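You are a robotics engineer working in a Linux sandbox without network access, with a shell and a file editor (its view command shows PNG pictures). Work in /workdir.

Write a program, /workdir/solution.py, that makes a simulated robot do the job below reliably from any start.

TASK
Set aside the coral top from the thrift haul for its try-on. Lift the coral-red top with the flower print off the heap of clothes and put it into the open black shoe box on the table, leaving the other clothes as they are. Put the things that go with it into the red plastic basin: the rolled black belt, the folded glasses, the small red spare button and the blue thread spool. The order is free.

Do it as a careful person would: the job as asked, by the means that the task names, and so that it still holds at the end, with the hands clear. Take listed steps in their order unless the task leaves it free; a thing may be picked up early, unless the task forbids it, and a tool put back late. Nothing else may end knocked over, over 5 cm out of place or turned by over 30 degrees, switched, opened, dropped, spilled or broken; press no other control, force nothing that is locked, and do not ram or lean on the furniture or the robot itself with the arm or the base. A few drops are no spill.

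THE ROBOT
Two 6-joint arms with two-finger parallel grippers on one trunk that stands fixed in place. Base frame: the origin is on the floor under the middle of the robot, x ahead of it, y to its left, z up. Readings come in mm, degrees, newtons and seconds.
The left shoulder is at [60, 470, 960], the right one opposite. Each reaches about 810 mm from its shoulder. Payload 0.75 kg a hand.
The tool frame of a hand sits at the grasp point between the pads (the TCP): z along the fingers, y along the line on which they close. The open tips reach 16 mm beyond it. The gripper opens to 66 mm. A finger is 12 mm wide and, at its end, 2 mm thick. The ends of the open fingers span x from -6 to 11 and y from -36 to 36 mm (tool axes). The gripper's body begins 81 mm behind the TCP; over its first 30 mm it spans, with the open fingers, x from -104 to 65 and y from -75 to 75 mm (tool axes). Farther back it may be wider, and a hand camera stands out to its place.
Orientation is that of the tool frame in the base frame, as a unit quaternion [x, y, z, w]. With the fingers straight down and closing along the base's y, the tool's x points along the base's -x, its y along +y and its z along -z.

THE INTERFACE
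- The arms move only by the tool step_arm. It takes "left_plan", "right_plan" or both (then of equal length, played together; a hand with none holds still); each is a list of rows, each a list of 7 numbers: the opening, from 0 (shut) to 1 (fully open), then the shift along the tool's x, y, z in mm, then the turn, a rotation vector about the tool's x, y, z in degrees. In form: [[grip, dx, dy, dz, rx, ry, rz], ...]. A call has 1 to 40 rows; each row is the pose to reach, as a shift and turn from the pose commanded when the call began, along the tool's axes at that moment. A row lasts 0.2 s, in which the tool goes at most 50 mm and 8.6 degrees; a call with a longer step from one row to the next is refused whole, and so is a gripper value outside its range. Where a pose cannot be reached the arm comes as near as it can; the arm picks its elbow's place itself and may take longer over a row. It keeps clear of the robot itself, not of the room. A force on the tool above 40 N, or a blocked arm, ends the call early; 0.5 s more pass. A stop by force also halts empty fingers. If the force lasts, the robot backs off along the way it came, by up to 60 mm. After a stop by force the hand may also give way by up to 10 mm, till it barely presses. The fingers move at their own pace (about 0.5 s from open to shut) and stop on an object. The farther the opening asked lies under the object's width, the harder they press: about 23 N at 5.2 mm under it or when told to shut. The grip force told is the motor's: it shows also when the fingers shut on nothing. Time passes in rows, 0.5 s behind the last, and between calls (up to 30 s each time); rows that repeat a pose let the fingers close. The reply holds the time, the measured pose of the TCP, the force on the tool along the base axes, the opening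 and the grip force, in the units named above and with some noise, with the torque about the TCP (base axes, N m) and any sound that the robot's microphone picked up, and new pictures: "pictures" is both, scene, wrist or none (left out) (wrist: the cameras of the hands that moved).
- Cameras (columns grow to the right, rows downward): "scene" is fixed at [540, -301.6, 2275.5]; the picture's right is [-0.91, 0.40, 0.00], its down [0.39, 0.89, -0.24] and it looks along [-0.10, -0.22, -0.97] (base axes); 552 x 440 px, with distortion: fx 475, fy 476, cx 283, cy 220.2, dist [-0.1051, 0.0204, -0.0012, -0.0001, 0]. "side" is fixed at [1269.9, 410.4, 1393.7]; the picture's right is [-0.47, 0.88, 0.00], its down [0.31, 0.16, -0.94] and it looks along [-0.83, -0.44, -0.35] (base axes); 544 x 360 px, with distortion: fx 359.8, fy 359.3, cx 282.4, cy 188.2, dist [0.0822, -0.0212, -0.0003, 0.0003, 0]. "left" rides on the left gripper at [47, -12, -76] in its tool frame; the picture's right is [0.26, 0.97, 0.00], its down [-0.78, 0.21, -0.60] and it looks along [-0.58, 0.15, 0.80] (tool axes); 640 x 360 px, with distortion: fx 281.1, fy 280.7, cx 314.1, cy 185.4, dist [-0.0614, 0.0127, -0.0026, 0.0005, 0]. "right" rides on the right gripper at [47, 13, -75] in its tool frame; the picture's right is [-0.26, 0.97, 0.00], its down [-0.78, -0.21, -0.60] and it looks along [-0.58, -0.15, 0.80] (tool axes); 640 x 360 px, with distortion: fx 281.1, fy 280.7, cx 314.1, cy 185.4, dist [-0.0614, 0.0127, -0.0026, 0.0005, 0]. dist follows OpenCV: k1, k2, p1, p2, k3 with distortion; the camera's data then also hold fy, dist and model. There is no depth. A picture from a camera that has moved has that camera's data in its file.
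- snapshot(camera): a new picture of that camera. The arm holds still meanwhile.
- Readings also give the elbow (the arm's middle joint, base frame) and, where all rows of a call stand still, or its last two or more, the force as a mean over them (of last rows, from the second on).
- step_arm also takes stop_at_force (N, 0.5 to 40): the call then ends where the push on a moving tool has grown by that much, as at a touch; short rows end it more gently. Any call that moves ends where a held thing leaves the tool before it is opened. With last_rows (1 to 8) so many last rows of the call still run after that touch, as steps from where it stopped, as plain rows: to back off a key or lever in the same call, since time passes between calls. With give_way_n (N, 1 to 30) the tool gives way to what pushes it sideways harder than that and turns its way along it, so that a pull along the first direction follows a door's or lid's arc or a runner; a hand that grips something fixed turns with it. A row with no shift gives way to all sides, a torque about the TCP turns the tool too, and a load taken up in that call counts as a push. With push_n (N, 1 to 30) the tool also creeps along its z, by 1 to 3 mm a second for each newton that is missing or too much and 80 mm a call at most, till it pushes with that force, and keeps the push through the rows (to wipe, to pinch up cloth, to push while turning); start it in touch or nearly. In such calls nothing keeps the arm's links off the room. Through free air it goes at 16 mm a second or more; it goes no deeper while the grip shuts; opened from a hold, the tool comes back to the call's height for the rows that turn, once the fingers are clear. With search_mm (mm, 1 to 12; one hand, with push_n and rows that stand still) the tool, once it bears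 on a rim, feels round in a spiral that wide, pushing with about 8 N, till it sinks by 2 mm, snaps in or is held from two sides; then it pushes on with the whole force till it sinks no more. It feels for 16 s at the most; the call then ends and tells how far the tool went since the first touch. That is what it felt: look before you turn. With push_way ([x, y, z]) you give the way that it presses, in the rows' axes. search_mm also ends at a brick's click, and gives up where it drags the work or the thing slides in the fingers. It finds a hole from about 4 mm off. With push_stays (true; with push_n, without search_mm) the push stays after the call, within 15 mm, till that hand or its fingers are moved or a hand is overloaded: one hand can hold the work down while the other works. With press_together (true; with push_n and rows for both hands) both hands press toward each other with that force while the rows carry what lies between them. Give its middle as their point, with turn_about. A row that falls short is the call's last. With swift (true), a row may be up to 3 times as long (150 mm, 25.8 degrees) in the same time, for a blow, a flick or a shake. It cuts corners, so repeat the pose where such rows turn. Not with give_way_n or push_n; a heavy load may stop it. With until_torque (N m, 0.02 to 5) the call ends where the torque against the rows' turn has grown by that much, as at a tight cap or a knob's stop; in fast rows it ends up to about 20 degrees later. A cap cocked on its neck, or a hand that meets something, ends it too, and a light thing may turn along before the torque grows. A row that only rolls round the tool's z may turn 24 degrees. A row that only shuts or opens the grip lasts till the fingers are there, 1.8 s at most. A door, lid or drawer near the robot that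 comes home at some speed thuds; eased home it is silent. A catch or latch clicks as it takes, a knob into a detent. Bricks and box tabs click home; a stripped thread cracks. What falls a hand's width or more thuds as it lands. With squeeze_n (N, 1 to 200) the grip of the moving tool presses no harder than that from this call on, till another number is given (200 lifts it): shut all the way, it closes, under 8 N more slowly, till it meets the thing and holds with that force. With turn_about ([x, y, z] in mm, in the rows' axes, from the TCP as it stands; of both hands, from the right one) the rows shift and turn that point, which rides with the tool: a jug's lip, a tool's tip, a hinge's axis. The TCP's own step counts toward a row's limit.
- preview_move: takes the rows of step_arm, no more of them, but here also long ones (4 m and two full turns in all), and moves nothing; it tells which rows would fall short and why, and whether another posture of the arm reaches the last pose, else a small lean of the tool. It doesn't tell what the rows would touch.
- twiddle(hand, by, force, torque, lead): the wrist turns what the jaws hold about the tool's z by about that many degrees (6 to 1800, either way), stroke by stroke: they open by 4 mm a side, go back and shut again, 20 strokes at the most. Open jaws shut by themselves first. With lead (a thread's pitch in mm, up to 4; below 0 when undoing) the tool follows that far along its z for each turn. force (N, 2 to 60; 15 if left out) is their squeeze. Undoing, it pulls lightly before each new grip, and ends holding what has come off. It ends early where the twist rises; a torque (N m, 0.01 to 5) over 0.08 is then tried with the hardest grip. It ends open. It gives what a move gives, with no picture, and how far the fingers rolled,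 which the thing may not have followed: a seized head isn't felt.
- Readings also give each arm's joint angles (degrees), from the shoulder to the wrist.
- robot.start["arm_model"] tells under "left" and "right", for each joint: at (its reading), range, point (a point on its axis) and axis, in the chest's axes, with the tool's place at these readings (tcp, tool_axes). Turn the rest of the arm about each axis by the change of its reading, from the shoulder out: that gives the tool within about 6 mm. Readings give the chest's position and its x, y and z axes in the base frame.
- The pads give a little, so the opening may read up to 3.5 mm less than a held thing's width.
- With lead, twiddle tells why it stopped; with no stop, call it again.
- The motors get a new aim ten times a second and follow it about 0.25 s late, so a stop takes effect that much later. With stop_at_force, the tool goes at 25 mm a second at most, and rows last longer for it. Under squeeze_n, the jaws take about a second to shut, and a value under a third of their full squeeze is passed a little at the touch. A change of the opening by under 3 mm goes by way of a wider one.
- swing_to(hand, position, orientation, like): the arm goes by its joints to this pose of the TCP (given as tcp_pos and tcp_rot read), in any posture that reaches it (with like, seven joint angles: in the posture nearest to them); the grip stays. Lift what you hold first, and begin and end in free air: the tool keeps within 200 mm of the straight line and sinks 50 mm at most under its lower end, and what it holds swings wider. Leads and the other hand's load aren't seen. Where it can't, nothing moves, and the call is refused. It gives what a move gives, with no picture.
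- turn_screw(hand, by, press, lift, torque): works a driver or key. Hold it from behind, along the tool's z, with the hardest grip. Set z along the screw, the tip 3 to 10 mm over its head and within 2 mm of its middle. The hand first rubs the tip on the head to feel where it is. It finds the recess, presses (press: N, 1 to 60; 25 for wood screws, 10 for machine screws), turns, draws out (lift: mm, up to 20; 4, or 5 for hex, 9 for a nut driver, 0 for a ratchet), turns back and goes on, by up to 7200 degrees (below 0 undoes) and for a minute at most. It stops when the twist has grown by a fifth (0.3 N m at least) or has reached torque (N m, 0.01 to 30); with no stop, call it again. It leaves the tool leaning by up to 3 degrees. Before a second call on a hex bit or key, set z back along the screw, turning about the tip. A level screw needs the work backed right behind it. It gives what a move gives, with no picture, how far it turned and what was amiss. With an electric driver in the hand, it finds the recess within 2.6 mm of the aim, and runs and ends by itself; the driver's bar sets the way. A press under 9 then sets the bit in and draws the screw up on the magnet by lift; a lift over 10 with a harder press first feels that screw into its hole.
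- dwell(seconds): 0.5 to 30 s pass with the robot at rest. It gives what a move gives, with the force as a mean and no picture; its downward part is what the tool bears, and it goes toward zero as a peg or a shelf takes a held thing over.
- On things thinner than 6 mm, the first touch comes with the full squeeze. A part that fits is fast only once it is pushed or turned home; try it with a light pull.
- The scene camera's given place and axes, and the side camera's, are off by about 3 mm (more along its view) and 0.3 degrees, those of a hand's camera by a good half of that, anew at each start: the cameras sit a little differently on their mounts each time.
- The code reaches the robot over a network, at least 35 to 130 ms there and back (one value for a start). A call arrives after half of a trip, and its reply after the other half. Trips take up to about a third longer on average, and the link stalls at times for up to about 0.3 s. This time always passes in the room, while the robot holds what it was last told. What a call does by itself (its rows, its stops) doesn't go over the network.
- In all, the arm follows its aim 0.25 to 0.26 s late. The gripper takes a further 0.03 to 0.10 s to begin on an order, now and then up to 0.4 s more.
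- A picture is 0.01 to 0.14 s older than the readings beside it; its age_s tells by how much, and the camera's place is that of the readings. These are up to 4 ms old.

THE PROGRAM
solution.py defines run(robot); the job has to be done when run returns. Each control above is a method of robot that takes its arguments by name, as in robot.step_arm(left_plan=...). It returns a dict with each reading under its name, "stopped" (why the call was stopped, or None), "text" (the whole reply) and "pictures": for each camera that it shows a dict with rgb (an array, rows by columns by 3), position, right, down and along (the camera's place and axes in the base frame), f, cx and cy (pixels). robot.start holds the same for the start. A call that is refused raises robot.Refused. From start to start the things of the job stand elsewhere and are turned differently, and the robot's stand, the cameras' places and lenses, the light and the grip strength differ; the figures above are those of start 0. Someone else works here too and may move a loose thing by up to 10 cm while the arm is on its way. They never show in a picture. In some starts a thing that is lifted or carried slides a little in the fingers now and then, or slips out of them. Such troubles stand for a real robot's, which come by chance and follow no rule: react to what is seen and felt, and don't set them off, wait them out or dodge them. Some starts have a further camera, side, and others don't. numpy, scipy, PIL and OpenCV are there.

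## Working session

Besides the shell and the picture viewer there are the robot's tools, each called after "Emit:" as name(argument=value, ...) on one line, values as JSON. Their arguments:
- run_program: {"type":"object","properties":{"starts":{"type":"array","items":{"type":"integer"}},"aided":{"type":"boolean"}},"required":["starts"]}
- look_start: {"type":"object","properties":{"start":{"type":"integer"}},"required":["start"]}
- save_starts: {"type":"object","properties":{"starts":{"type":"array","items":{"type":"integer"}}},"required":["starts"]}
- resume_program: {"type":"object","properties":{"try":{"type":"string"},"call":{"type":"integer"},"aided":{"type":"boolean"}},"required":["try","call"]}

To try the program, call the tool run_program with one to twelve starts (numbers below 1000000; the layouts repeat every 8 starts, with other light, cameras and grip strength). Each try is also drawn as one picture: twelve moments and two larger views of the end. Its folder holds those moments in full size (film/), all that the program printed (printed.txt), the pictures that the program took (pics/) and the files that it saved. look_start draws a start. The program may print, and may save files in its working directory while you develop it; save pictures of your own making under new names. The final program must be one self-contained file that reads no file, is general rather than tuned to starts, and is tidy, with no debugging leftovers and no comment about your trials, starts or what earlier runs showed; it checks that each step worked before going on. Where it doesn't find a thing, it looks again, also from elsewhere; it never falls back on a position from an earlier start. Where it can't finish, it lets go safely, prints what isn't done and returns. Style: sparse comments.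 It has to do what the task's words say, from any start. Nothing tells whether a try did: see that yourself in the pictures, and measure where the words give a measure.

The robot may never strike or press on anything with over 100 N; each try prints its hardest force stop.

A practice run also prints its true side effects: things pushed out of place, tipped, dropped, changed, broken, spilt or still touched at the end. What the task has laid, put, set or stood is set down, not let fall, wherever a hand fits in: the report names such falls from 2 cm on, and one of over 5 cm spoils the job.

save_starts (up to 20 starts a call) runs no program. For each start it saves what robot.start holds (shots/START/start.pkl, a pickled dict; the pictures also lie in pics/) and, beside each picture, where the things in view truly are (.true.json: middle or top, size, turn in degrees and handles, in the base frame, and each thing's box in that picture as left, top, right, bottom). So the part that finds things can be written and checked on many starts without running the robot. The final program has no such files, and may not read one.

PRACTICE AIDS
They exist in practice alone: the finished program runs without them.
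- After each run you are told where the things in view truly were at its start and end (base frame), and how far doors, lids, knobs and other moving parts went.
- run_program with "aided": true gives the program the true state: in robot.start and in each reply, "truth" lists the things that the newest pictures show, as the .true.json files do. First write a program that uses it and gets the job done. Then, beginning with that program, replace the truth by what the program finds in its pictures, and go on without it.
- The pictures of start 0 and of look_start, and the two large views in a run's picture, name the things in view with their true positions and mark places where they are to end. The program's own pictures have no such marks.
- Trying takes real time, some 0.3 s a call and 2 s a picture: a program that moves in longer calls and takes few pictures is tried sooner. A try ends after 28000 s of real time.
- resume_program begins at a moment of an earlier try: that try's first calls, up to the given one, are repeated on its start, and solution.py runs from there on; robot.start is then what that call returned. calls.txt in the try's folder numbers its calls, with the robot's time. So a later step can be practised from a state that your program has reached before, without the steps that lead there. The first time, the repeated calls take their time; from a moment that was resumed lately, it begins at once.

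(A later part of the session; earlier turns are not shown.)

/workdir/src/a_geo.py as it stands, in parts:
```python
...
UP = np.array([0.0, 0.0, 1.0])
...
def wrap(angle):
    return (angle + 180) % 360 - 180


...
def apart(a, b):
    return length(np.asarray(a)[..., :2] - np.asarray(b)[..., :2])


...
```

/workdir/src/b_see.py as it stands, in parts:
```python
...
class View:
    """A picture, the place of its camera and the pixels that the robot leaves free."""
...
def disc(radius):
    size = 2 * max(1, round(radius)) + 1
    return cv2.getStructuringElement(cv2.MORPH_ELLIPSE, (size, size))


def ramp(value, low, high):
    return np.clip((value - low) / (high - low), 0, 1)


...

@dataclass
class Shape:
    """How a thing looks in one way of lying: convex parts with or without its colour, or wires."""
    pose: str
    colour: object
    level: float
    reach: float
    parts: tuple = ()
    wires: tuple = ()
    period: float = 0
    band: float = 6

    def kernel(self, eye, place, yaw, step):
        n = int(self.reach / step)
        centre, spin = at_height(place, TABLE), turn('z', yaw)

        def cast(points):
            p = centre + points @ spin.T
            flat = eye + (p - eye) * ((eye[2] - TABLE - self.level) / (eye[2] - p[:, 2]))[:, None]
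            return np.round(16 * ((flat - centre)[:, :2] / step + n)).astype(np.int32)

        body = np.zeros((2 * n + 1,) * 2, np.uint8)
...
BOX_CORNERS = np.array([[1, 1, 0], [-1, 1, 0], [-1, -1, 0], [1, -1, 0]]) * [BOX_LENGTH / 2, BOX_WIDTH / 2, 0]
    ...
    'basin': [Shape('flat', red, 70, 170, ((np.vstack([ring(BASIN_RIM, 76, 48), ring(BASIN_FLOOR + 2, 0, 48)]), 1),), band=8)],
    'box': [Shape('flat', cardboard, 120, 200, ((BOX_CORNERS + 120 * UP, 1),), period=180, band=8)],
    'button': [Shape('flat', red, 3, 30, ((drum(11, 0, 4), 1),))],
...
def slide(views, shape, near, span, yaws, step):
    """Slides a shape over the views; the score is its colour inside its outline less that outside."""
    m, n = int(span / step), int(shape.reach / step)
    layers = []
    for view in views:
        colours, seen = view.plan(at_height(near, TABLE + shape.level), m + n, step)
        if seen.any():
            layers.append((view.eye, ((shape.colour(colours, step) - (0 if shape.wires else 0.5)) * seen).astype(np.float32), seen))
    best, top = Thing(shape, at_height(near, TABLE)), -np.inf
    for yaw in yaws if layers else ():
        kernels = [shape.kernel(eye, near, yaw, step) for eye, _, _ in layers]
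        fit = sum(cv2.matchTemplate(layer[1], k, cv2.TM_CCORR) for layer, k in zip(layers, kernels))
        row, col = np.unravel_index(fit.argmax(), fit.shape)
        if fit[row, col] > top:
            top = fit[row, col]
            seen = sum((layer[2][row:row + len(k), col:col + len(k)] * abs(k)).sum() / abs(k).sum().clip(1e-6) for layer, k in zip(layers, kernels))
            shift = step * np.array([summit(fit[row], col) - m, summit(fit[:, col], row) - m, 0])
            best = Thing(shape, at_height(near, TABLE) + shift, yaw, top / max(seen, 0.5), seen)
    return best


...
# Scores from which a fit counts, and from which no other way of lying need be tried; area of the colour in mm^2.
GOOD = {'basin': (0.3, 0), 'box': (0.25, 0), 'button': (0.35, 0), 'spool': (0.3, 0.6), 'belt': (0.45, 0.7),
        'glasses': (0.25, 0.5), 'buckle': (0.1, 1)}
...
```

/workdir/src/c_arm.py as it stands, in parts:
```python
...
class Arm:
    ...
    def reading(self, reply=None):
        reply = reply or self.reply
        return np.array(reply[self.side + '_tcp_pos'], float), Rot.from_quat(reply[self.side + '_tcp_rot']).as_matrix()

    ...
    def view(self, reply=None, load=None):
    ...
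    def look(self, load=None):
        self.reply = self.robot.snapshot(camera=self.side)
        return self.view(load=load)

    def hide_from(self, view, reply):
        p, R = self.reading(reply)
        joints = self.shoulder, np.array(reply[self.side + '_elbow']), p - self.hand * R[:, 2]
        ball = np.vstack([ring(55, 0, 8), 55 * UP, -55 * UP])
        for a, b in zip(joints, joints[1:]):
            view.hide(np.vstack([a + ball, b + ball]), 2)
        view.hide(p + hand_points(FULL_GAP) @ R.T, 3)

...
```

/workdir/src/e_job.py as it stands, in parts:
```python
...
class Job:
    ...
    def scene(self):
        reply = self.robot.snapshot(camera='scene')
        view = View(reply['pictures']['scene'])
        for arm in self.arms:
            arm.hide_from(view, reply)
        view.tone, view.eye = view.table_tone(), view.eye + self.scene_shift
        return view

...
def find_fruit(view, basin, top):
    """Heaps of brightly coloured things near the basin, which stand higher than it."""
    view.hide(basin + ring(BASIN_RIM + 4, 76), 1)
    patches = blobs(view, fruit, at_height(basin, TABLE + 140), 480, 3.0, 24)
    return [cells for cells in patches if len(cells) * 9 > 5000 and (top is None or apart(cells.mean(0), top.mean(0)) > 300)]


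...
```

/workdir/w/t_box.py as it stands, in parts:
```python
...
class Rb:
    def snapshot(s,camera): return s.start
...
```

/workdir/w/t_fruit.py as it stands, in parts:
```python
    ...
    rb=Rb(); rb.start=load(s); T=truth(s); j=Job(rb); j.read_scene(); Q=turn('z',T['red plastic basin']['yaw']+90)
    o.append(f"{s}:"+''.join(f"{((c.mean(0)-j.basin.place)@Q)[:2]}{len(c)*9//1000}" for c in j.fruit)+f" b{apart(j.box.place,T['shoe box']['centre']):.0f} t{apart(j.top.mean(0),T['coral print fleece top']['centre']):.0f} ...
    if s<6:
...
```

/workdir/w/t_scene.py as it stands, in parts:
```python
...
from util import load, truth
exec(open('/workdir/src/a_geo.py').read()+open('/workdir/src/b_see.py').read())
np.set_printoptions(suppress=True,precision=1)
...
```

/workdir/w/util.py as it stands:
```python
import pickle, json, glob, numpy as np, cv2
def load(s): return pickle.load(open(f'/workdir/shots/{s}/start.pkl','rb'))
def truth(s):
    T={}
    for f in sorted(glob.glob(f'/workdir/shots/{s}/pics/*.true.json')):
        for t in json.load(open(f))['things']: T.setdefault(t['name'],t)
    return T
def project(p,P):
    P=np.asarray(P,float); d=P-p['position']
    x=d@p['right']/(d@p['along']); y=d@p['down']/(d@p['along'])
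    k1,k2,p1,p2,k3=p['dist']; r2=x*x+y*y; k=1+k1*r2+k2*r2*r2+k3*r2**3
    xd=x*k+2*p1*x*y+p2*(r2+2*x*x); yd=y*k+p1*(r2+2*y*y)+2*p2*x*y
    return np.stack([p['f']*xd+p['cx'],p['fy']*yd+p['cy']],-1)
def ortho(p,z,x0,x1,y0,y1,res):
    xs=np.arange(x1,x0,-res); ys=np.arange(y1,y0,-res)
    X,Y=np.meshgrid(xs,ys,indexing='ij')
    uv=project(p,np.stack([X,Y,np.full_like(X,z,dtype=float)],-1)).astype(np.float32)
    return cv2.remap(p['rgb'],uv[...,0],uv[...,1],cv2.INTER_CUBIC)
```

View /workdir/w/m_a.png

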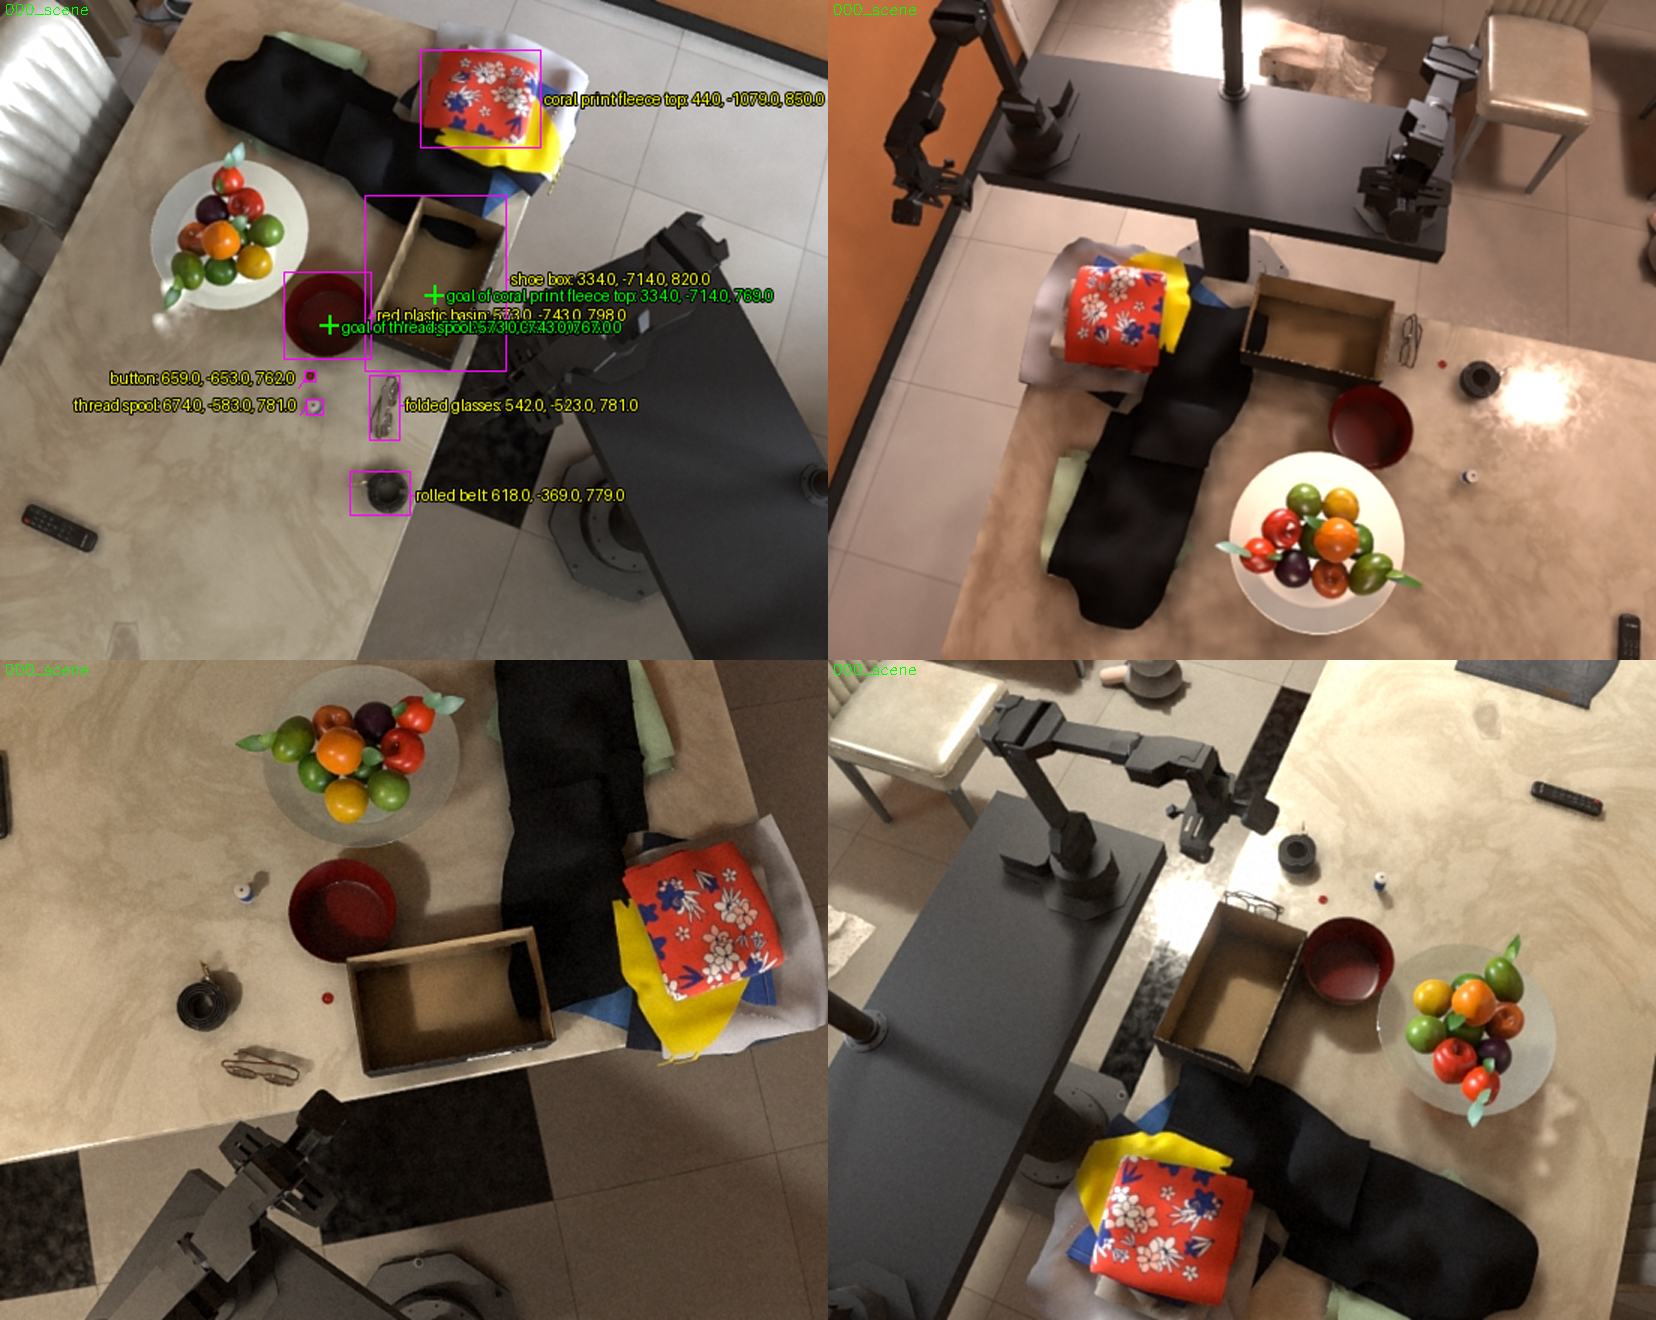

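```bash
cd /workdir && python3 - <<'E'
import re
s=open('src/b_see.py').read()
s=s.replace('''@dataclass
class Shape:''','''def edge(c, step):
    return ramp(cv2.morphologyEx(c.mean(-1), cv2.MORPH_GRADIENT, disc(3 / step)), 0.1, 0.5)


@dataclass
class Shape:''')
s=s.replace('''    band: float = 6

''','''    band: float = 6
    rim: tuple = ()

''')
s=s.replace("""    'box': [Shape('flat', cardboard, 120, 200, ((BOX_CORNERS + 120 * UP, 1),), period=180, band=8)],""",
"""    'box': [Shape('flat', cardboard, 120, 210, ((BOX_CORNERS + 120 * UP, 1),), period=180, band=8,
                  rim=(Shape('flat', edge, 120, 210, wires=(BOX_CORNERS[[0, 1, 2, 3, 0]] + 120 * UP,), band=18),))],""")
s=s.replace('''        if seen.any():
            layers.append((view.eye, ((shape.colour(colours, step) - (0 if shape.wires else 0.5)) * seen).astype(np.float32), seen))
''','''        for look in (shape, *shape.rim) if seen.any() else ():
            layers.append((view.eye, ((look.colour(colours, step) - (0 if look.wires else 0.5)) * seen).astype(np.float32), seen, look))
''')
s=s.replace("kernels = [shape.kernel(eye, near, yaw, step) for eye, _, _ in layers]","kernels = [look.kernel(eye, near, yaw, step) for eye, _, _, look in layers]")
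open('src/b_see.py','w').write(s)
s=open('src/e_job.py').read()
s=s.replace('''    return [cells for cells in patches if len(cells) * 9 > 5000 and (top is None or apart(cells.mean(0), top.mean(0)) > 300)]''',
'''    patches = [cells for cells in patches if len(cells) * 9 > 5000 and (top is None or apart(cells.mean(0), top.mean(0)) > 300)]
    return [np.vstack(patches)] if patches else []''')
open('src/e_job.py','w').write(s)
s=open('w/t_fruit.py').read()
s=s.replace('''b{apart(j.box.place,T['shoe box']['centre']):.0f} t''','''b{apart(j.box.place,T['shoe box']['centre']):.0f}/{wrap(2*(j.box.yaw-T['shoe box']['yaw']))/2:.0f}/{j.box.score:.2f} t''')
open('w/t_fruit.py','w').write(s)
E
time python3 w/t_fruit.py
```

```text
0:[245. -71.]26 b10/1/0.43 t21 | 1:[240. -67.]21 b9/-0/0.46 t19 | 2:[245. -73.]27 b3/-0/0.38 t27 | 3:[242. -78.]28 b9/-0/0.43 t11 | 4:[247. -68.]22 b7/2/0.32 t24 | 5:[244. -70.]25 b3/-0/0.48 t24 | 6:[258. -72.]19 b5/-0/0.45 t27 | 7:[243. -69.]30 b5/-0/0.52 t13 | 8:[244. -73.]26 b10/-0/0.43 t21 | 9:[243. -72.]25 b8/-1/0.40 t22 | 10:[239. -75.]25 b9/-0/0.44 t26 | 11:[245. -69.]22 b1/-0/0.42 t23 | 12:[245. -79.]27 b10/-0/0.29 t24 | 13:[248. -72.]23 b6/-0/0.40 t18 | 14:[245. -73.]27 b3/-0/0.44 t17 | 15:[242. -72.]26 b7/-0/0.47 t34 | 16:[246. -72.]25 b5/-0/0.40 t28 | 17:[245. -74.]25 b7/-0/0.43 t20 | 18:[243. -73.]26 b7/-0/0.43 t25 | 19:[245. -73.]25 b2/-0/0.34 t20 | 20:[246. -74.]23 b5/-0/0.46 t24 | 21:[244. -73.]28 b6/-0/0.41 t24 | 22:[242. -75.]25 b8/-0/0.43 t26 | 23:[224. -89.]14 b11/-0/0.45 t15 | 24:[243. -78.]28 b5/-0/0.39 t26 | 25:[253. -69.]23 b2/-0/0.47 t19 | 26:[220. -83.]15 b11/-0/0.36 t36 | 27:[251. -62.]24 b8/1/0.37 t32 | 28:[252. -68.]20 b7/-0/0.32 t17 | 29:[243. -72.]24 b10/-0/0.43 t16 | 30:[248. -70.]22 b7/-0/0.32 t33 | 31:[244. -74.]26 b6/-0/0.50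 t14 | 32:[242. -70.]24 b5/-0/0.47 t23 | 33:[249. -73.]20 b4/-3/0.36 t21 | 34:[227. -93.]15 b10/-0/0.39 t20 | 35:[241. -77.]30 b4/-0/0.40 t16 | 36:[246. -75.]25 b2/-0/0.35 t21 | 37:[248. -71.]23 b8/-0/0.50 t27 | 38:[243. -73.]26 b4/-0/0.34 t24 | 39:[239. -73.]20 b6/-0/0.43 t29
real	0m28.966s
user	0m26.891s
sys	0m2.666s
```

```bash
cd /workdir && python3 - <<'E'
s=open('src/e_job.py').read()
s=s.replace('''if len(cells) * 9 > 5000 and (top is None''','''if len(cells) * 9 > 2000 and (top is None''')
open('src/e_job.py','w').write(s)
s=open('src/b_see.py').read()
s=s.replace("'box': (0.25, 0)","'box': (0.2, 0)")
open('src/b_see.py','w').write(s)
E
python3 w/t_fruit.py | tr '|' '\n' | awk '{printf "%s %s;", $1,$2}'; ./build.sh a_geo.py b_see.py c_arm.py d_plan.py e_job.py dbg.py
```

```text
0:[245. -71.]26;1:[240. -67.]21;2:[245. -73.]27;3:[242. -78.]28;4:[247. -68.]22;5:[244. -70.]25;6:[258. -72.]19;7:[243. -69.]30;8:[244. -73.]26;9:[243. -72.]25;10:[239. -75.]25;11:[245. -69.]22;12:[245. -79.]27;13:[248. -72.]23;14:[245. -73.]27;15:[242. -72.]26;16:[246. -72.]25;17:[245. -74.]25;18:[243. -73.]26;19:[245. -73.]25;20:[246. -74.]23;21:[244. -73.]28;22:[242. -75.]25;23:[224. -89.]14;24:[243. -78.]28;25:[253. -69.]23;26:[220. -83.]15;27:[251. -62.]24;28:[252. -68.]20;29:[243. -72.]24;30:[248. -70.]22;31:[244. -74.]26;32:[242. -70.]24;33:[249. -73.]20;34:[227. -93.]15;35:[241. -77.]30;36:[246. -75.]25;37:[248. -71.]23;38:[243. -73.]26;39:[239. -73.]20;built
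```

Emit:
run_program(starts=[0,3], aided=true)

```text
start 0: the program ran to its end; ended at 0 s after 1 calls; force stops 0; side effects: none; picture: runs/011_start0/film.png
truly, at the start (base frame, mm): rolled belt middle [618.0, -369.0, 779.0], turned -38.0 degrees; red plastic basin middle [573.0, -743.0, 798.0], turned -135.0 degrees; folded glasses middle [542.0, -523.0, 781.0], turned -128.0 degrees; button middle [659.0, -653.0, 762.0], turned 99.0 degrees; thread spool middle [674.0, -583.0, 781.0], turned -72.0 degrees; coral print fleece top middle [44.0, -1079.0, 850.0], its own corners (two of the hem, then the upper outer ends) [[209.0, -1053.0, 842.0], [213.0, -1072.0, 830.0], [159.0, -1101.0, 851.0], [155.0, -1085.0, 853.0]], the middle of its top edge [48.0, -1196.0, 816.0], 33% lying open; shoe box middle [334.0, -714.0, 820.0], turned -136.0 degrees
truly, at the end (base frame, mm): rolled belt middle [618.0, -369.0, 779.0], turned -38.0 degrees; red plastic basin middle [573.0, -743.0, 798.0], turned -135.0 degrees; folded glasses middle [542.0, -523.0, 781.0], turned -128.0 degrees; button middle [659.0, -653.0, 762.0], turned 99.0 degrees; thread spool middle [674.0, -583.0, 781.0], turned -72.0 degrees; coral print fleece top middle [44.0, -1079.0, 850.0], its own corners (two of the hem, then the upper outer ends) [[209.0, -1053.0, 842.0], [213.0, -1072.0, 830.0], [159.0, -1101.0, 851.0], [155.0, -1085.0, 853.0]], the middle of its top edge [48.0, -1196.0, 816.0], 33% lying open; shoe box middle [334.0, -714.0, 820.0], turned -136.0 degrees
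   ~~~~~~~~~~~~~~~^^
  File "solution.py", line 744, in read_scene
    view, middle = self.scene(), np.array([500.0, 0, 0])
                   ~~~~~~~~~~^^
  File "solution.py", line 739, in scene
    arm.hide_from(view, reply)
    ~~~~~~~~~~~~~^^^^^^^^^^^^^
  File "solution.py", line 436, in hide_from
    p, R = self.reading(reply)
           ~~~~~~~~~~~~^^^^^^^
  File "solution.py", line 367, in reading
    return np.array(reply[self.side + '_tcp_pos'], float), Rot.from_quat(reply[self.side + '_tcp_rot']).as_matrix()
                    ~~~~~^^^^^^^^^^^^^^^^^^^^^^^^
KeyError: 'left_tcp_pos'

start 3: the program ran to its end; ended at 0 s after 1 calls; force stops 0; side effects: none; picture: runs/011_start3/film.png
truly, at the start (base frame, mm): rolled belt middle [418.0, 770.0, 779.0], turned 33.0 degrees; red plastic basin middle [672.0, 644.0, 798.0], turned -45.0 degrees; folded glasses middle [378.0, 612.0, 781.0], turned -66.0 degrees; button middle [540.0, 591.0, 762.0], turned 20.0 degrees; thread spool middle [610.0, 820.0, 781.0], turned 63.0 degrees; coral print fleece top middle [1008.0, 114.0, 850.0], its own corners (two of the hem, then the upper outer ends) [[982.0, 280.0, 842.0], [1001.0, 283.0, 830.0], [1030.0, 230.0, 851.0], [1015.0, 226.0, 853.0]], the middle of its top edge [1125.0, 119.0, 816.0], 33% lying open; shoe box middle [643.0, 405.0, 820.0], turned -46.0 degrees
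truly, at the end (base frame, mm): rolled belt middle [418.0, 770.0, 779.0], turned 33.0 degrees; red plastic basin middle [672.0, 644.0, 798.0], turned -45.0 degrees; folded glasses middle [378.0, 612.0, 781.0], turned -66.0 degrees; button middle [540.0, 591.0, 762.0], turned 20.0 degrees; thread spool middle [610.0, 820.0, 781.0], turned 63.0 degrees; coral print fleece top middle [1008.0, 114.0, 850.0], its own corners (two of the hem, then the upper outer ends) [[982.0, 280.0, 842.0], [1001.0, 283.0, 830.0], [1030.0, 230.0, 851.0], [1015.0, 226.0, 853.0]], the middle of its top edge [1125.0, 119.0, 816.0], 33% lying open; shoe box middle [643.0, 405.0, 820.0], turned -46.0 degrees
   ~~~~~~~~~~~~~~~^^
  File "solution.py", line 744, in read_scene
    view, middle = self.scene(), np.array([500.0, 0, 0])
                   ~~~~~~~~~~^^
  File "solution.py", line 739, in scene
    arm.hide_from(view, reply)
    ~~~~~~~~~~~~~^^^^^^^^^^^^^
  File "solution.py", line 436, in hide_from
    p, R = self.reading(reply)
           ~~~~~~~~~~~~^^^^^^^
  File "solution.py", line 367, in reading
    return np.array(reply[self.side + '_tcp_pos'], float), Rot.from_quat(reply[self.side + '_tcp_rot']).as_matrix()
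                    ~~~~~^^^^^^^^^^^^^^^^^^^^^^^^
KeyError: 'left_tcp_pos'
```

```bash
cd /workdir && python3 - <<'E'
import pickle
L=pickle.load(open('runs/011_start0/log.pkl','rb'))
for n,kw,r in L: print(n,kw,list(r.keys()))
print(L[1][2]['text'])
L=pickle.load(open('runs/010_start0/log.pkl','rb'))
print(L[2][0],list(L[2][2].keys())); print(L[2][2]['text'])
E
```

```text
start {} ['stopped', 'text', 't', 'left_tcp_pos', 'left_tcp_rot', 'left_wrist_force', 'left_wrist_torque', 'left_finger_gap', 'left_grasp_force', 'left_joint angles', 'left_elbow', 'right_tcp_pos', 'right_tcp_rot', 'right_wrist_force', 'right_wrist_torque', 'right_finger_gap', 'right_grasp_force', 'right_joint angles', 'right_elbow', 'chest position', 'chest axes', 'truth', 'pictures', 'arm_model']
snapshot {'camera': 'scene'} ['stopped', 'text', 'taken', 'truth', 'pictures']
taken
step_arm ['stopped', 'text', 't', 'left_tcp_pos', 'left_tcp_rot', 'left_wrist_force', 'left_wrist_torque', 'left_finger_gap', 'left_grasp_force', 'left_joint angles', 'left_elbow', 'right_tcp_pos', 'right_tcp_rot', 'right_wrist_force', 'right_wrist_torque', 'right_finger_gap', 'right_grasp_force', 'right_joint angles', 'right_elbow', "right joints allow a turn about the tool's z of", 'chest position', 'chest axes', 'truth', 'pictures']
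t: 3.8
left_tcp_pos: [396.9, 470.5, 1101.1]
left_tcp_rot: [0.0, 1.0, 0.001, -0.005]
left_wrist_force: [1.9, 0.1, 2.8]
left_wrist_torque: [-0.08, 0.29, -0.01]
left_finger_gap: 66.0
left_grasp_force: 0.1
left_joint angles: [0.0, -3.5, 0.0, 86.2, -0.1, 97.8, -0.1]
left_elbow: [100.9, 470.1, 1263.1]
right_tcp_pos: [380.4, -545.4, 1032.7]
right_tcp_rot: [0.119, 0.993, 0.003, 0.003]
right_wrist_force: [1.0, -0.5, 4.7]
right_wrist_torque: [0.09, 0.24, 0.0]
right_finger_gap: 66.0
right_grasp_force: 0.0
right_joint angles: [-13.5, -5.6, 0.0, 101.8, 0.4, 83.6, 0.0]
right_elbow: [89.1, -477.0, 1264.1]
right joints allow a turn about the tool's z of: [170.0, -170.0]
chest position: [-0.0, 0.2, 959.9]
chest axes: [[1.0, 0.0, 0.0], [0.0, 1.0, 0.0], [0.0, 0.0, 1.0]]
```

```bash
cd /workdir && python3 - <<'E'
s=open('src/c_arm.py').read()
s=s.replace("        self.reply = self.robot.snapshot(camera=self.side)\n","        self.reply = {**self.reply, 'pictures': self.robot.snapshot(camera=self.side)['pictures']}\n")
s=s.replace('''    def hide_from(self, view, reply):
        p, R = self.reading(reply)
        joints = self.shoulder, np.array(reply[self.side''','''    def hide_from(self, view):
        p, R = self.reading()
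        joints = self.shoulder, np.array(self.reply[self.side''')
open('src/c_arm.py','w').write(s)
s=open('src/e_job.py').read()
s=s.replace('''        reply = self.robot.snapshot(camera='scene')
        view = View(reply['pictures']['scene'])
''','''        view = View(self.robot.snapshot(camera='scene')['pictures']['scene'])
''').replace("arm.hide_from(view, reply)","arm.hide_from(view)")
open('src/e_job.py','w').write(s)
E
./build.sh a_geo.py b_see.py c_arm.py d_plan.py e_job.py dbg.py
```

```text
built
```

Emit:
run_program(starts=[0], aided=true)

```text
start 0: the program ran to its end; ended at 303 s after 211 calls; force stops 0; side effects: glasses was dropped, not set down; folded glasses was let fall 5 cm into its place; picture: runs/012_start0/film.png
truly, at the start (base frame, mm): rolled belt middle [618.0, -369.0, 779.0], turned -38.0 degrees; red plastic basin middle [573.0, -743.0, 798.0], turned -135.0 degrees; folded glasses middle [542.0, -523.0, 781.0], turned -128.0 degrees; button middle [659.0, -653.0, 762.0], turned 99.0 degrees; thread spool middle [674.0, -583.0, 781.0], turned -72.0 degrees; coral print fleece top middle [44.0, -1079.0, 850.0], its own corners (two of the hem, then the upper outer ends) [[209.0, -1053.0, 842.0], [213.0, -1072.0, 830.0], [159.0, -1101.0, 851.0], [155.0, -1085.0, 853.0]], the middle of its top edge [48.0, -1196.0, 816.0], 33% lying open; shoe box middle [334.0, -714.0, 820.0], turned -136.0 degrees
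truly, at the end (base frame, mm): rolled belt middle [589.0, -367.0, 779.0], turned -36.0 degrees; red plastic basin middle [576.0, -738.0, 798.0], turned -135.0 degrees; folded glasses middle [578.0, -733.0, 791.0], turned 147.0 degrees; button middle [659.0, -651.0, 762.0], turned 101.0 degrees; thread spool middle [522.0, -745.0, 785.0], turned 123.0 degrees; coral print fleece top middle [44.0, -1079.0, 850.0], its own corners (two of the hem, then the upper outer ends) [[209.0, -1053.0, 842.0], [213.0, -1072.0, 830.0], [159.0, -1101.0, 851.0], [155.0, -1085.0, 853.0]], the middle of its top edge [48.0, -1196.0, 816.0], 33% lying open; shoe box middle [333.0, -712.0, 820.0], turned -136.0 degrees; plastic yellow quince middle [669.0, -900.0, 871.0], turned -120.0 degrees; plastic green guava middle [622.0, -954.0, 870.0], turned -141.0 degrees; plastic orange middle [699.0, -959.0, 928.0], turned -144.0 degrees; plastic lime middle [738.0, -914.0, 869.0], turned -142.0 degrees; plastic green apple middle [693.0, -972.0, 858.0], turned -136.0 degrees; glass fruit dish middle [693.0, -976.0, 825.0], turned -135.0 degrees; plastic red apple middle [637.0, -1024.0, 873.0], turned -129.0 degrees; black fleece shorts middle [275.0, -990.0, 795.0], its own corners (two of the hem, then the upper outer ends) [[220.0, -767.0, 762.0], [225.0, -767.0, 770.0], [449.0, -1077.0, 798.0], [445.0, -1077.0, 773.0]], the middle of its top edge [341.0, -1204.0, 802.0], 44% lying open; plastic mango middle [818.0, -924.0, 903.0], turned -113.0 degrees
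button: the fingers met something beside the button
button: the button is not in the fingers
button: the hand has no way to the button
button: the hand has no way to the button
button: the hand has no way to the button
button: the hand has no way to the button
belt: the fingers came down on the belt
belt: the fingers came down on the belt
belt: the fingers came down on the belt
belt: the fingers came down on the belt
belt: the fingers came down on the belt
belt: the fingers came down on the belt
```

```bash
cd /workdir && cut -c1-190 runs/012_start0/out.txt | head -120
```

```text
  #1 snap scene
  #2 snap scene
  #3 step_ n=9 t=3 real=4 p=[ 349.7 -626.3 1033.8] lag=[0.4 2.2 3.8] F=[4. 0. 8.] gap=66.0 gf=0.0  
  #4 step_ n=4 t=4 real=3 p=[ 379.5 -549.3 1032.4] lag=[-1.  -1.   2.4] F=[ 1. -0.  3.] gap=66.0 gf=0.0  
  #5 step_ n=4 t=6 real=3 p=[ 388.9 -462.2 1032.1] lag=[-1.   0.4  2.1] F=[ 2. -1.  5.] gap=66.0 gf=0.1  
  #6 step_ n=4 t=7 real=3 p=[ 376.  -378.3 1031.8] lag=[-0.8 -0.8  1.8] F=[3. 0. 6.] gap=66.0 gf=0.1  
  #7 snap scene
  #8 snap scene
  #9 step_ n=6 t=10 real=3 p=[ 493.  -397.9  969.6] lag=[-1.3  1.2 -0.4] F=[-22.  -3.  -5.] gap=66.0 gf=0.1  
  #10 step_ n=8 t=12 real=4 p=[ 460.7 -460.4  952.9] lag=[ 0.8  0.7 -7.1] F=[15.  2.  1.] gap=66.0 gf=0.1  
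  #11 step_ n=5 t=13 real=3 p=[ 598.3 -502.7  958.7] lag=[-0.5  2.5 -1.3] F=[-23.   2.  -5.] gap=66.0 gf=0.0  
  #12 step_ n=6 t=15 real=4 p=[ 517.3 -580.2  967.6] lag=[ 0.8  1.3 -2.4] F=[-24.   7.  -8.] gap=66.0 gf=0.2  
  #13 step_ n=7 t=17 real=4 p=[ 483.7 -700.6  983.4] lag=[  2.9   0.1 -16.6] F=[ 22. -12.   6.] gap=66.0 gf=0.0  
cal 720 [ 0.1 -0.1 -0.9  0.8 -0.1 -0.2]
basin [ 566.7 -748.1  760. ] 0.57646364 [ 570.  -742.1  760. ] 0.4445066 4.19618
spot button (array([ 657.7, -653.2,  760. ]), 0, 'flat', np.float32(0.5215827), np.float32(4.3773174))
spot belt (array([ 604.4, -360.8,  760. ]), 0, 'flat', np.float32(0.7556793), np.float32(3.4664695))
spot spool (array([ 673.3, -584.3,  760. ]), 0, 'flat', np.float32(0.47121876), np.float32(3.715024))
spot glasses (array([ 541. , -522.8,  760. ]), np.float64(232.5), 'flat', np.float32(0.42050007), np.float32(5.015486))
  #14 step_ n=7 t=49 real=30 p=[ 584.2 -611.   907.8] lag=[ 1.4 -1.6  2.5] F=[ 6. -3.  7.] gap=66.0 gf=0.0  
  #15 step_ n=3 t=51 real=2 p=[ 586.1 -648.6  901.9] lag=[ 0.6  3.6 -3.4] F=[-28.  11.  -4.] gap=66.0 gf=0.0  
inspect button [ 658.9 -653.8  760. ] 0 flat 0.6654388 2.0
choose button pick 29.28117025445775 [-16.8 624.7 778.  -29.7 -18.5 -58.2] total 34.004685045029454 release [17.3 31.6  5. ] [-24.9 579.6 783.   35.   -0.1  89.9]
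  #16 step_ n=15 t=54 real=5 p=[ 659.  -650.5  802.7] lag=[ 1.  -0.1  1.7] F=[ 8. -1.  4.] gap=38.0 gf=0.0  
  #17 step_ n=1 t=55 real=2 p=[ 657.5 -651.5  799.2] lag=[ 0.6 -1.1 -0. ] F=[ 9. -2.  3.] gap=38.0 gf=0.0  
  #18 step_ n=1 t=56 real=1 p=[ 657.1 -650.9  797.4] lag=[-0.3 -1.6 -3.6] F=[ 2. -2.  3.] gap=38.0 gf=0.0  
  #19 step_ n=1 t=57 real=1 p=[ 656.6 -649.4  795.8] lag=[-1.7 -0.5 -8.7] F=[16. -2. -1.] gap=38.0 gf=0.0  
  #20 step_ n=1 t=58 real=1 p=[ 655.  -648.7  795.6] lag=[ -4.6   1.2 -14.1] F=[-19.   2.  -0.] gap=38.0 gf=0.1  
  #21 snap right
check [ 0.1 -0.4  0. ] 0.66355956 1.0
  #22 step_ n=2 t=59 real=1 p=[ 659.8 -649.7  795.7] lag=[-2.8  2.  -3.3] F=[-26.   3.   5.] gap=38.0 gf=0.1  
button: the fingers met something beside the button
  #23 step_ n=1 t=60 real=2 p=[ 659.8 -648.9  795.4] lag=[-2.8  2.8 -3.6] F=[-19.   2.   1.] gap=49.9 gf=0.0  
  #24 step_ n=2 t=62 real=2 p=[ 656.8 -649.6  795.6] lag=[ -5.9   2.1 -26.8] F=[19. -2. -7.] gap=49.9 gf=0.1  
  #25 step_ n=4 t=63 real=2 p=[ 659.7 -649.6  838.5] lag=[ -6.1   1.4 -30.5] F=[-5.  1. -8.] gap=49.9 gf=0.0  
  #26 step_ n=5 t=64 real=2 p=[ 663.6 -650.   888.6] lag=[ -2.7   0.4 -31. ] F=[-5.  1. -8.] gap=49.9 gf=0.1  
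  #27 step_ n=11 t=67 real=4 p=[ 584.9 -608.   887. ] lag=[  0.8   2.  -18.3] F=[20. -4. -1.] gap=66.0 gf=0.0  
  #28 step_ n=3 t=69 real=2 p=[ 583.4 -648.7  903.7] lag=[-2.   3.7 -1.6] F=[-28.  11.  -4.] gap=66.0 gf=0.1  
inspect button [ 659.  -653.6  760. ] 0 flat 0.65571845 2.0
choose button pick 29.283834421847832 [-16.8 624.7 778.  -29.7 -18.4 -58.2] total 34.00734921241954 release [17.3 31.6  5. ] [-24.9 579.6 783.   35.   -0.1  89.9]
  #29 step_ n=15 t=72 real=4 p=[ 658.7 -650.1  804.1] lag=[0.7 0.1 3.1] F=[ 6. -2.  4.] gap=38.0 gf=0.0  
  #30 step_ n=1 t=73 real=1 p=[ 658.2 -649.7  800.1] lag=[0.9 0.6 2.3] F=[ 4. -0.  4.] gap=38.0 gf=0.0  
  #31 snap right
check [-0.3 -0.5  0. ] 0.63675356 1.0
  #32 step_ n=2 t=74 real=1 p=[ 659.1 -650.6  785.5] lag=[2.1 0.2 2.9] F=[ 7. -1.  4.] gap=38.0 gf=0.0  
  #33 step_ n=2 t=75 real=1 p=[ 657.1 -650.4  779.7] lag=[1.3 0.  2.1] F=[10. -1.  4.] gap=38.0 gf=0.0  
  #34 step_ n=2 t=76 real=1 p=[ 657.5 -650.5  779.2] lag=[ 1.  -0.2  6.5] F=[-23.   3.   9.] gap=38.0 gf=0.1  
touch [-0.3 -0.3  2.3]
at grip [-0.3 -0.3  2.3]
  #35 step_ n=1 t=77 real=1 p=[ 660.1 -651.3  781.8] lag=[ 3.6 -1.   9.1] F=[-9. -0.  8.] gap=2.1 gf=0.4  
button: the button is not in the fingers
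  #36 step_ n=1 t=78 real=2 p=[ 659.1 -651.5  781.9] lag=[ 2.6 -1.2  9.2] F=[-20.   2.   0.] gap=13.8 gf=0.0  
  #37 step_ n=3 t=80 real=3 p=[ 653.8 -649.8  780.7] lag=[ -2.8   0.5 -18.7] F=[23. -4. -6.] gap=14.0 gf=0.1  
  #38 step_ n=5 t=81 real=2 p=[ 656.2 -650.4  824.8] lag=[ -5.9   1.6 -29.4] F=[-4. -0. -8.] gap=13.8 gf=0.1  
  #39 step_ n=6 t=83 real=2 p=[ 663.1 -651.3  888.2] lag=[ -2.3   1.9 -30.2] F=[ 8. -1. -6.] gap=13.8 gf=0.1  
  #40 step_ n=11 t=86 real=5 p=[ 584.2 -607.1  885.1] lag=[  0.1   2.7 -20.2] F=[27. -7. -1.] gap=65.5 gf=0.0  
  #41 step_ n=3 t=87 real=3 p=[ 582.9 -647.8  902.1] lag=[-2.6  4.4 -3.2] F=[-26.  10.  -4.] gap=65.5 gf=0.0  
inspect button [ 659.5 -651.6  760. ] 0 flat 0.65802133 2.0
button: the hand has no way to the button
  #42 step_ n=1 t=88 real=1 p=[ 583.1 -647.9  902.3] lag=[-2.4  4.3 -3. ] F=[-24.   9.  -4.] gap=65.5 gf=0.0  
  #43 step_ n=1 t=89 real=1 p=[ 583.5 -648.4  904.6] lag=[-2.   3.8 -3.2] F=[-28.  10.  -5.] gap=65.5 gf=0.0  
  #44 step_ n=1 t=90 real=1 p=[ 584.4 -648.6  908. ] lag=[-0.7  3.1 -2.5] F=[-28.  11.  -5.] gap=65.5 gf=0.0  
  #45 step_ n=1 t=90 real=1 p=[ 582.8 -648.   908.1] lag=[-1.   3.  -6.7] F=[-17.   7.  -4.] gap=65.5 gf=0.1  
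  #46 step_ n=3 t=92 real=3 p=[ 583.3 -607.9  886.6] lag=[ -1.2   0.1 -18.7] F=[30. -9.  0.] gap=65.5 gf=0.0  
  #47 step_ n=3 t=93 real=3 p=[ 586.1 -647.6  902.4] lag=[ 0.   2.8 -2.9] F=[-25.  10.  -3.] gap=65.5 gf=0.0  
inspect button [ 659.2 -651.7  760. ] 0 flat 0.6583296 2.0
button: the hand has no way to the button
  #48 step_ n=1 t=94 real=1 p=[ 586.2 -647.7  902.4] lag=[ 0.1  2.7 -2.9] F=[-23.   8.  -3.] gap=65.5 gf=0.1  
  #49 step_ n=1 t=94 real=1 p=[ 585.1 -648.   903.6] lag=[-1.   2.4 -4.2] F=[-26.   9.  -5.] gap=65.5 gf=0.0  
  #50 step_ n=1 t=95 real=1 p=[ 586.6 -648.6  908.2] lag=[-0.6  1.5 -3.4] F=[-24.   9.  -4.] gap=65.5 gf=0.0  
  #51 step_ n=1 t=96 real=1 p=[ 585.8 -649.   908.4] lag=[-1.   0.2 -7.4] F=[-23.   9.  -6.] gap=65.5 gf=0.1  
  #52 step_ n=3 t=97 real=3 p=[ 583.  -609.8  886.1] lag=[ -1.2  -1.7 -19.2] F=[29. -8. -0.] gap=65.5 gf=0.1  
  #53 step_ n=3 t=98 real=3 p=[ 585.5 -649.5  905. ] lag=[-0.5  1.1 -0.3] F=[-27.  11.  -4.] gap=65.5 gf=0.1  
inspect button [ 659.4 -651.6  760. ] 0 flat 0.6605836 2.0
button: the hand has no way to the button
  #54 step_ n=1 t=99 real=1 p=[ 585.6 -649.6  905.1] lag=[-0.4  1.  -0.2] F=[-27.   9.  -6.] gap=65.5 gf=0.2  
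  #55 step_ n=1 t=100 real=1 p=[ 585.1 -649.5  905.7] lag=[-0.9  1.1 -2.1] F=[-27.  10.  -5.] gap=65.5 gf=0.2  
  #56 step_ n=1 t=101 real=1 p=[ 585.4 -649.6  910.1] lag=[-1.1  1.1 -2.1] F=[-27.  10.  -4.] gap=65.5 gf=0.0  
  #57 step_ n=1 t=102 real=1 p=[ 585.2 -649.6  913.2] lag=[-1.5  1.1 -4. ] F=[-5.  1.  1.] gap=65.5 gf=0.0  
  #58 step_ n=3 t=103 real=2 p=[ 582.4 -609.1  886.3] lag=[ -2.   -1.1 -19. ] F=[28. -8.  0.] gap=65.5 gf=0.1  
  #59 step_ n=3 t=104 real=3 p=[ 585.2 -647.7  905.7] lag=[-0.9  2.8  0.4] F=[-28.  10.  -4.] gap=65.5 gf=0.0  
inspect button [ 659.3 -651.6  760. ] 0 flat 0.6773668 2.0
button: the hand has no way to the button
  #60 step_ n=1 t=105 real=1 p=[ 585.3 -647.8  905.8] lag=[-0.8  2.7  0.5] F=[-26.   9.  -3.] gap=65.5 gf=0.1  
  #61 step_ n=1 t=106 real=1 p=[ 585.8 -648.   906.9] lag=[-0.3  2.5 -0.9] F=[-28.  10.  -4.] gap=65.5 gf=0.2  
  #62 step_ n=1 t=107 real=1 p=[ 585.4 -647.9  908.6] lag=[-0.2  2.4 -3.1] F=[-27.   9.  -5.] gap=65.5 gf=0.1  
  #63 step_ n=1 t=108 real=1 p=[ 584.8 -647.8  912.6] lag=[-0.7  2.3 -6.3] F=[-23.  10.  -5.] gap=65.5 gf=0.1  
  #64 step_ n=9 t=110 real=4 p=[ 516.3 -361.4  892.8] lag=[  0.3  -4.1 -12.4] F=[20.  5. -1.] gap=65.5 gf=0.1  
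  #65 step_ n=3 t=111 real=3 p=[ 580.  -384.4  904.9] lag=[-3.   0.4 -0.4] F=[-24.  -3.  -4.] gap=65.5 gf=0.1  
inspect belt [ 604.1 -359.5  760. ] 0 flat 0.7456218 1.8564881
buckle [(np.int64(327), np.float32(0.18302324), np.float32(2.0)), (np.int64(324), np.float32(0.092494525), np.float32(2.0))]
choose belt pick 0.15786531394600806 [  8.5 543.1 792.    0.   -0.  -26.5] total 0.4869947750464541 release [12.5 22.8  5. ] [-28.5 573.7 797.    0.   -0.  -13.2]
  #66 step_ n=7 t=115 real=4 p=[ 598.5 -388.7  841.3] lag=[1.7 0.1 5. ] F=[7. 2. 6.] gap=37.5 gf=0.0  
  #67 step_ n=1 t=116 real=1 p=[ 595.4 -390.1  834.2] lag=[ 0.3 -1.3  2.9] F=[6. 1. 4.] gap=37.5 gf=0.1  
  #68 step_ n=1 t=117 real=2 p=[ 594.3 -389.6  833.6] lag=[-2.1 -2.1  0.2] F=[-21.  -4.   1.] gap=37.5 gf=0.0  
  #69 step_ n=1 t=118 real=1 p=[ 596.6 -388.7  835.4] lag=[-2.3 -2.  -0.7] F=[-25.  -4.   0.] gap=37.5 gf=0.1  
  #70 snap right
check [ 1.9 -1.3  0. ] 0.74125224 0.59856033
  #71 step_ n=2 t=118 real=1 p=[ 599.6 -388.1  825.7] lag=[ 0.2 -1.1  4. ] F=[5. 0. 5.] gap=37.5 gf=0.2  
  #72 step_ n=3 t=120 real=2 p=[ 598.5 -388.7  812.3] lag=[ 1.7 -0.8  9.6] F=[15.  1. 14.] gap=36.8 gf=0.0  
  #73 step_ n=3 t=121 real=2 p=[ 602.3 -387.7  812. ] lag=[ 6.9  0.6 29.3] F=[-2. -2. 26.] gap=36.8 gf=0.0  
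belt: the fingers came down on the belt
  #74 step_ n=1 t=123 real=2 p=[ 602.9 -388.   812.8] lag=[ 7.5  0.3 30.1] F=[15.  2.  1.] gap=48.3 gf=0.0  TEXT , approached as far as the arm can: row 1 (row 1: the arm can't take that pos
right joints allow a turn about the tool's z of: [150.0, -200.0]
chest position: [0.0, 0.2, 960.1]
chest axes: [[1.0, 0.0, 0.0001], [0.0, 1.0, 0.0], [-0.0001, 0.0, 1.0]]
  #75 step_ n=2 t=124 real=3 p=[ 598.7 -388.5  802.3] lag=[ 3.3 -0.3  0.2] F=[24.  4.  4.] gap=48.5 gf=1.0  
  #76 step_ n=5 t=125 real=2 p=[ 589.4 -390.2  828.2] lag=[-10.2  -2.6 -23.2] F=[-5. -1. -8.] gap=48.3 gf=0.2  
  #77 step_ n=6 t=127 real=2 p=[ 600.8 -388.1  891.3] lag=[-12.3  -2.9 -22.3] F=[-4.  0. -8.] gap=48.3 gf=0.1  
  #78 step_ n=6 t=129 real=3 p=[ 507.4 -361.2  889. ] lag=[ -8.3  -4.9 -16.2] F=[20.  5. -0.] gap=66.0 gf=0.0  
  #79 step_ n=3 t=130 real=2 p=[ 571.8 -385.   903.4] lag=[-11.1  -1.5  -1.9] F=[-22.  -3.  -3.] gap=66.0 gf=0.0  
inspect belt [ 596.9 -359.1  760. ] 0 flat 0.75839204 1.8755876
buckle [(np.int64(324), np.float32(0.17139359), np.float32(2.0)), (np.int64(324), np.float32(0.08750849), np.float32(2.0))]
choose belt pick 0.19775942386313972 [  8.8 534.5 792.    0.   -0.  -29.8] total 0.5268888849635858 release [12.5 22.8  5. ] [-28.5 573.7 797.    0.   -0.  -13.2]
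  #80 step_ n=7 t=134 real=3 p=[ 585.7 -388.1  839.7] lag=[-2.2 -0.2  3.4] F=[6. 1. 6.] gap=38.0 gf=0.1  
  #81 step_ n=1 t=134 real=1 p=[ 584.5 -388.8  832.2] lag=[-5.7 -1.  -0.7] F=[-22.  -4.   0.] gap=38.0 gf=0.0  
  #82 step_ n=1 t=135 real=1 p=[ 588.5 -388.2  836.4] lag=[-5.1 -1.3 -0.6] F=[-24.  -3.  -1.] gap=38.0 gf=0.0  
  #83 snap right
check [ 2.3 -1.4  0. ] 0.76153105 0.58863264
  #84 step_ n=2 t=136 real=1 p=[ 590.8 -388.1  825.6] lag=[-2.5 -1.2  3.3] F=[-6. -1.  4.] gap=38.0 gf=0.0  
```

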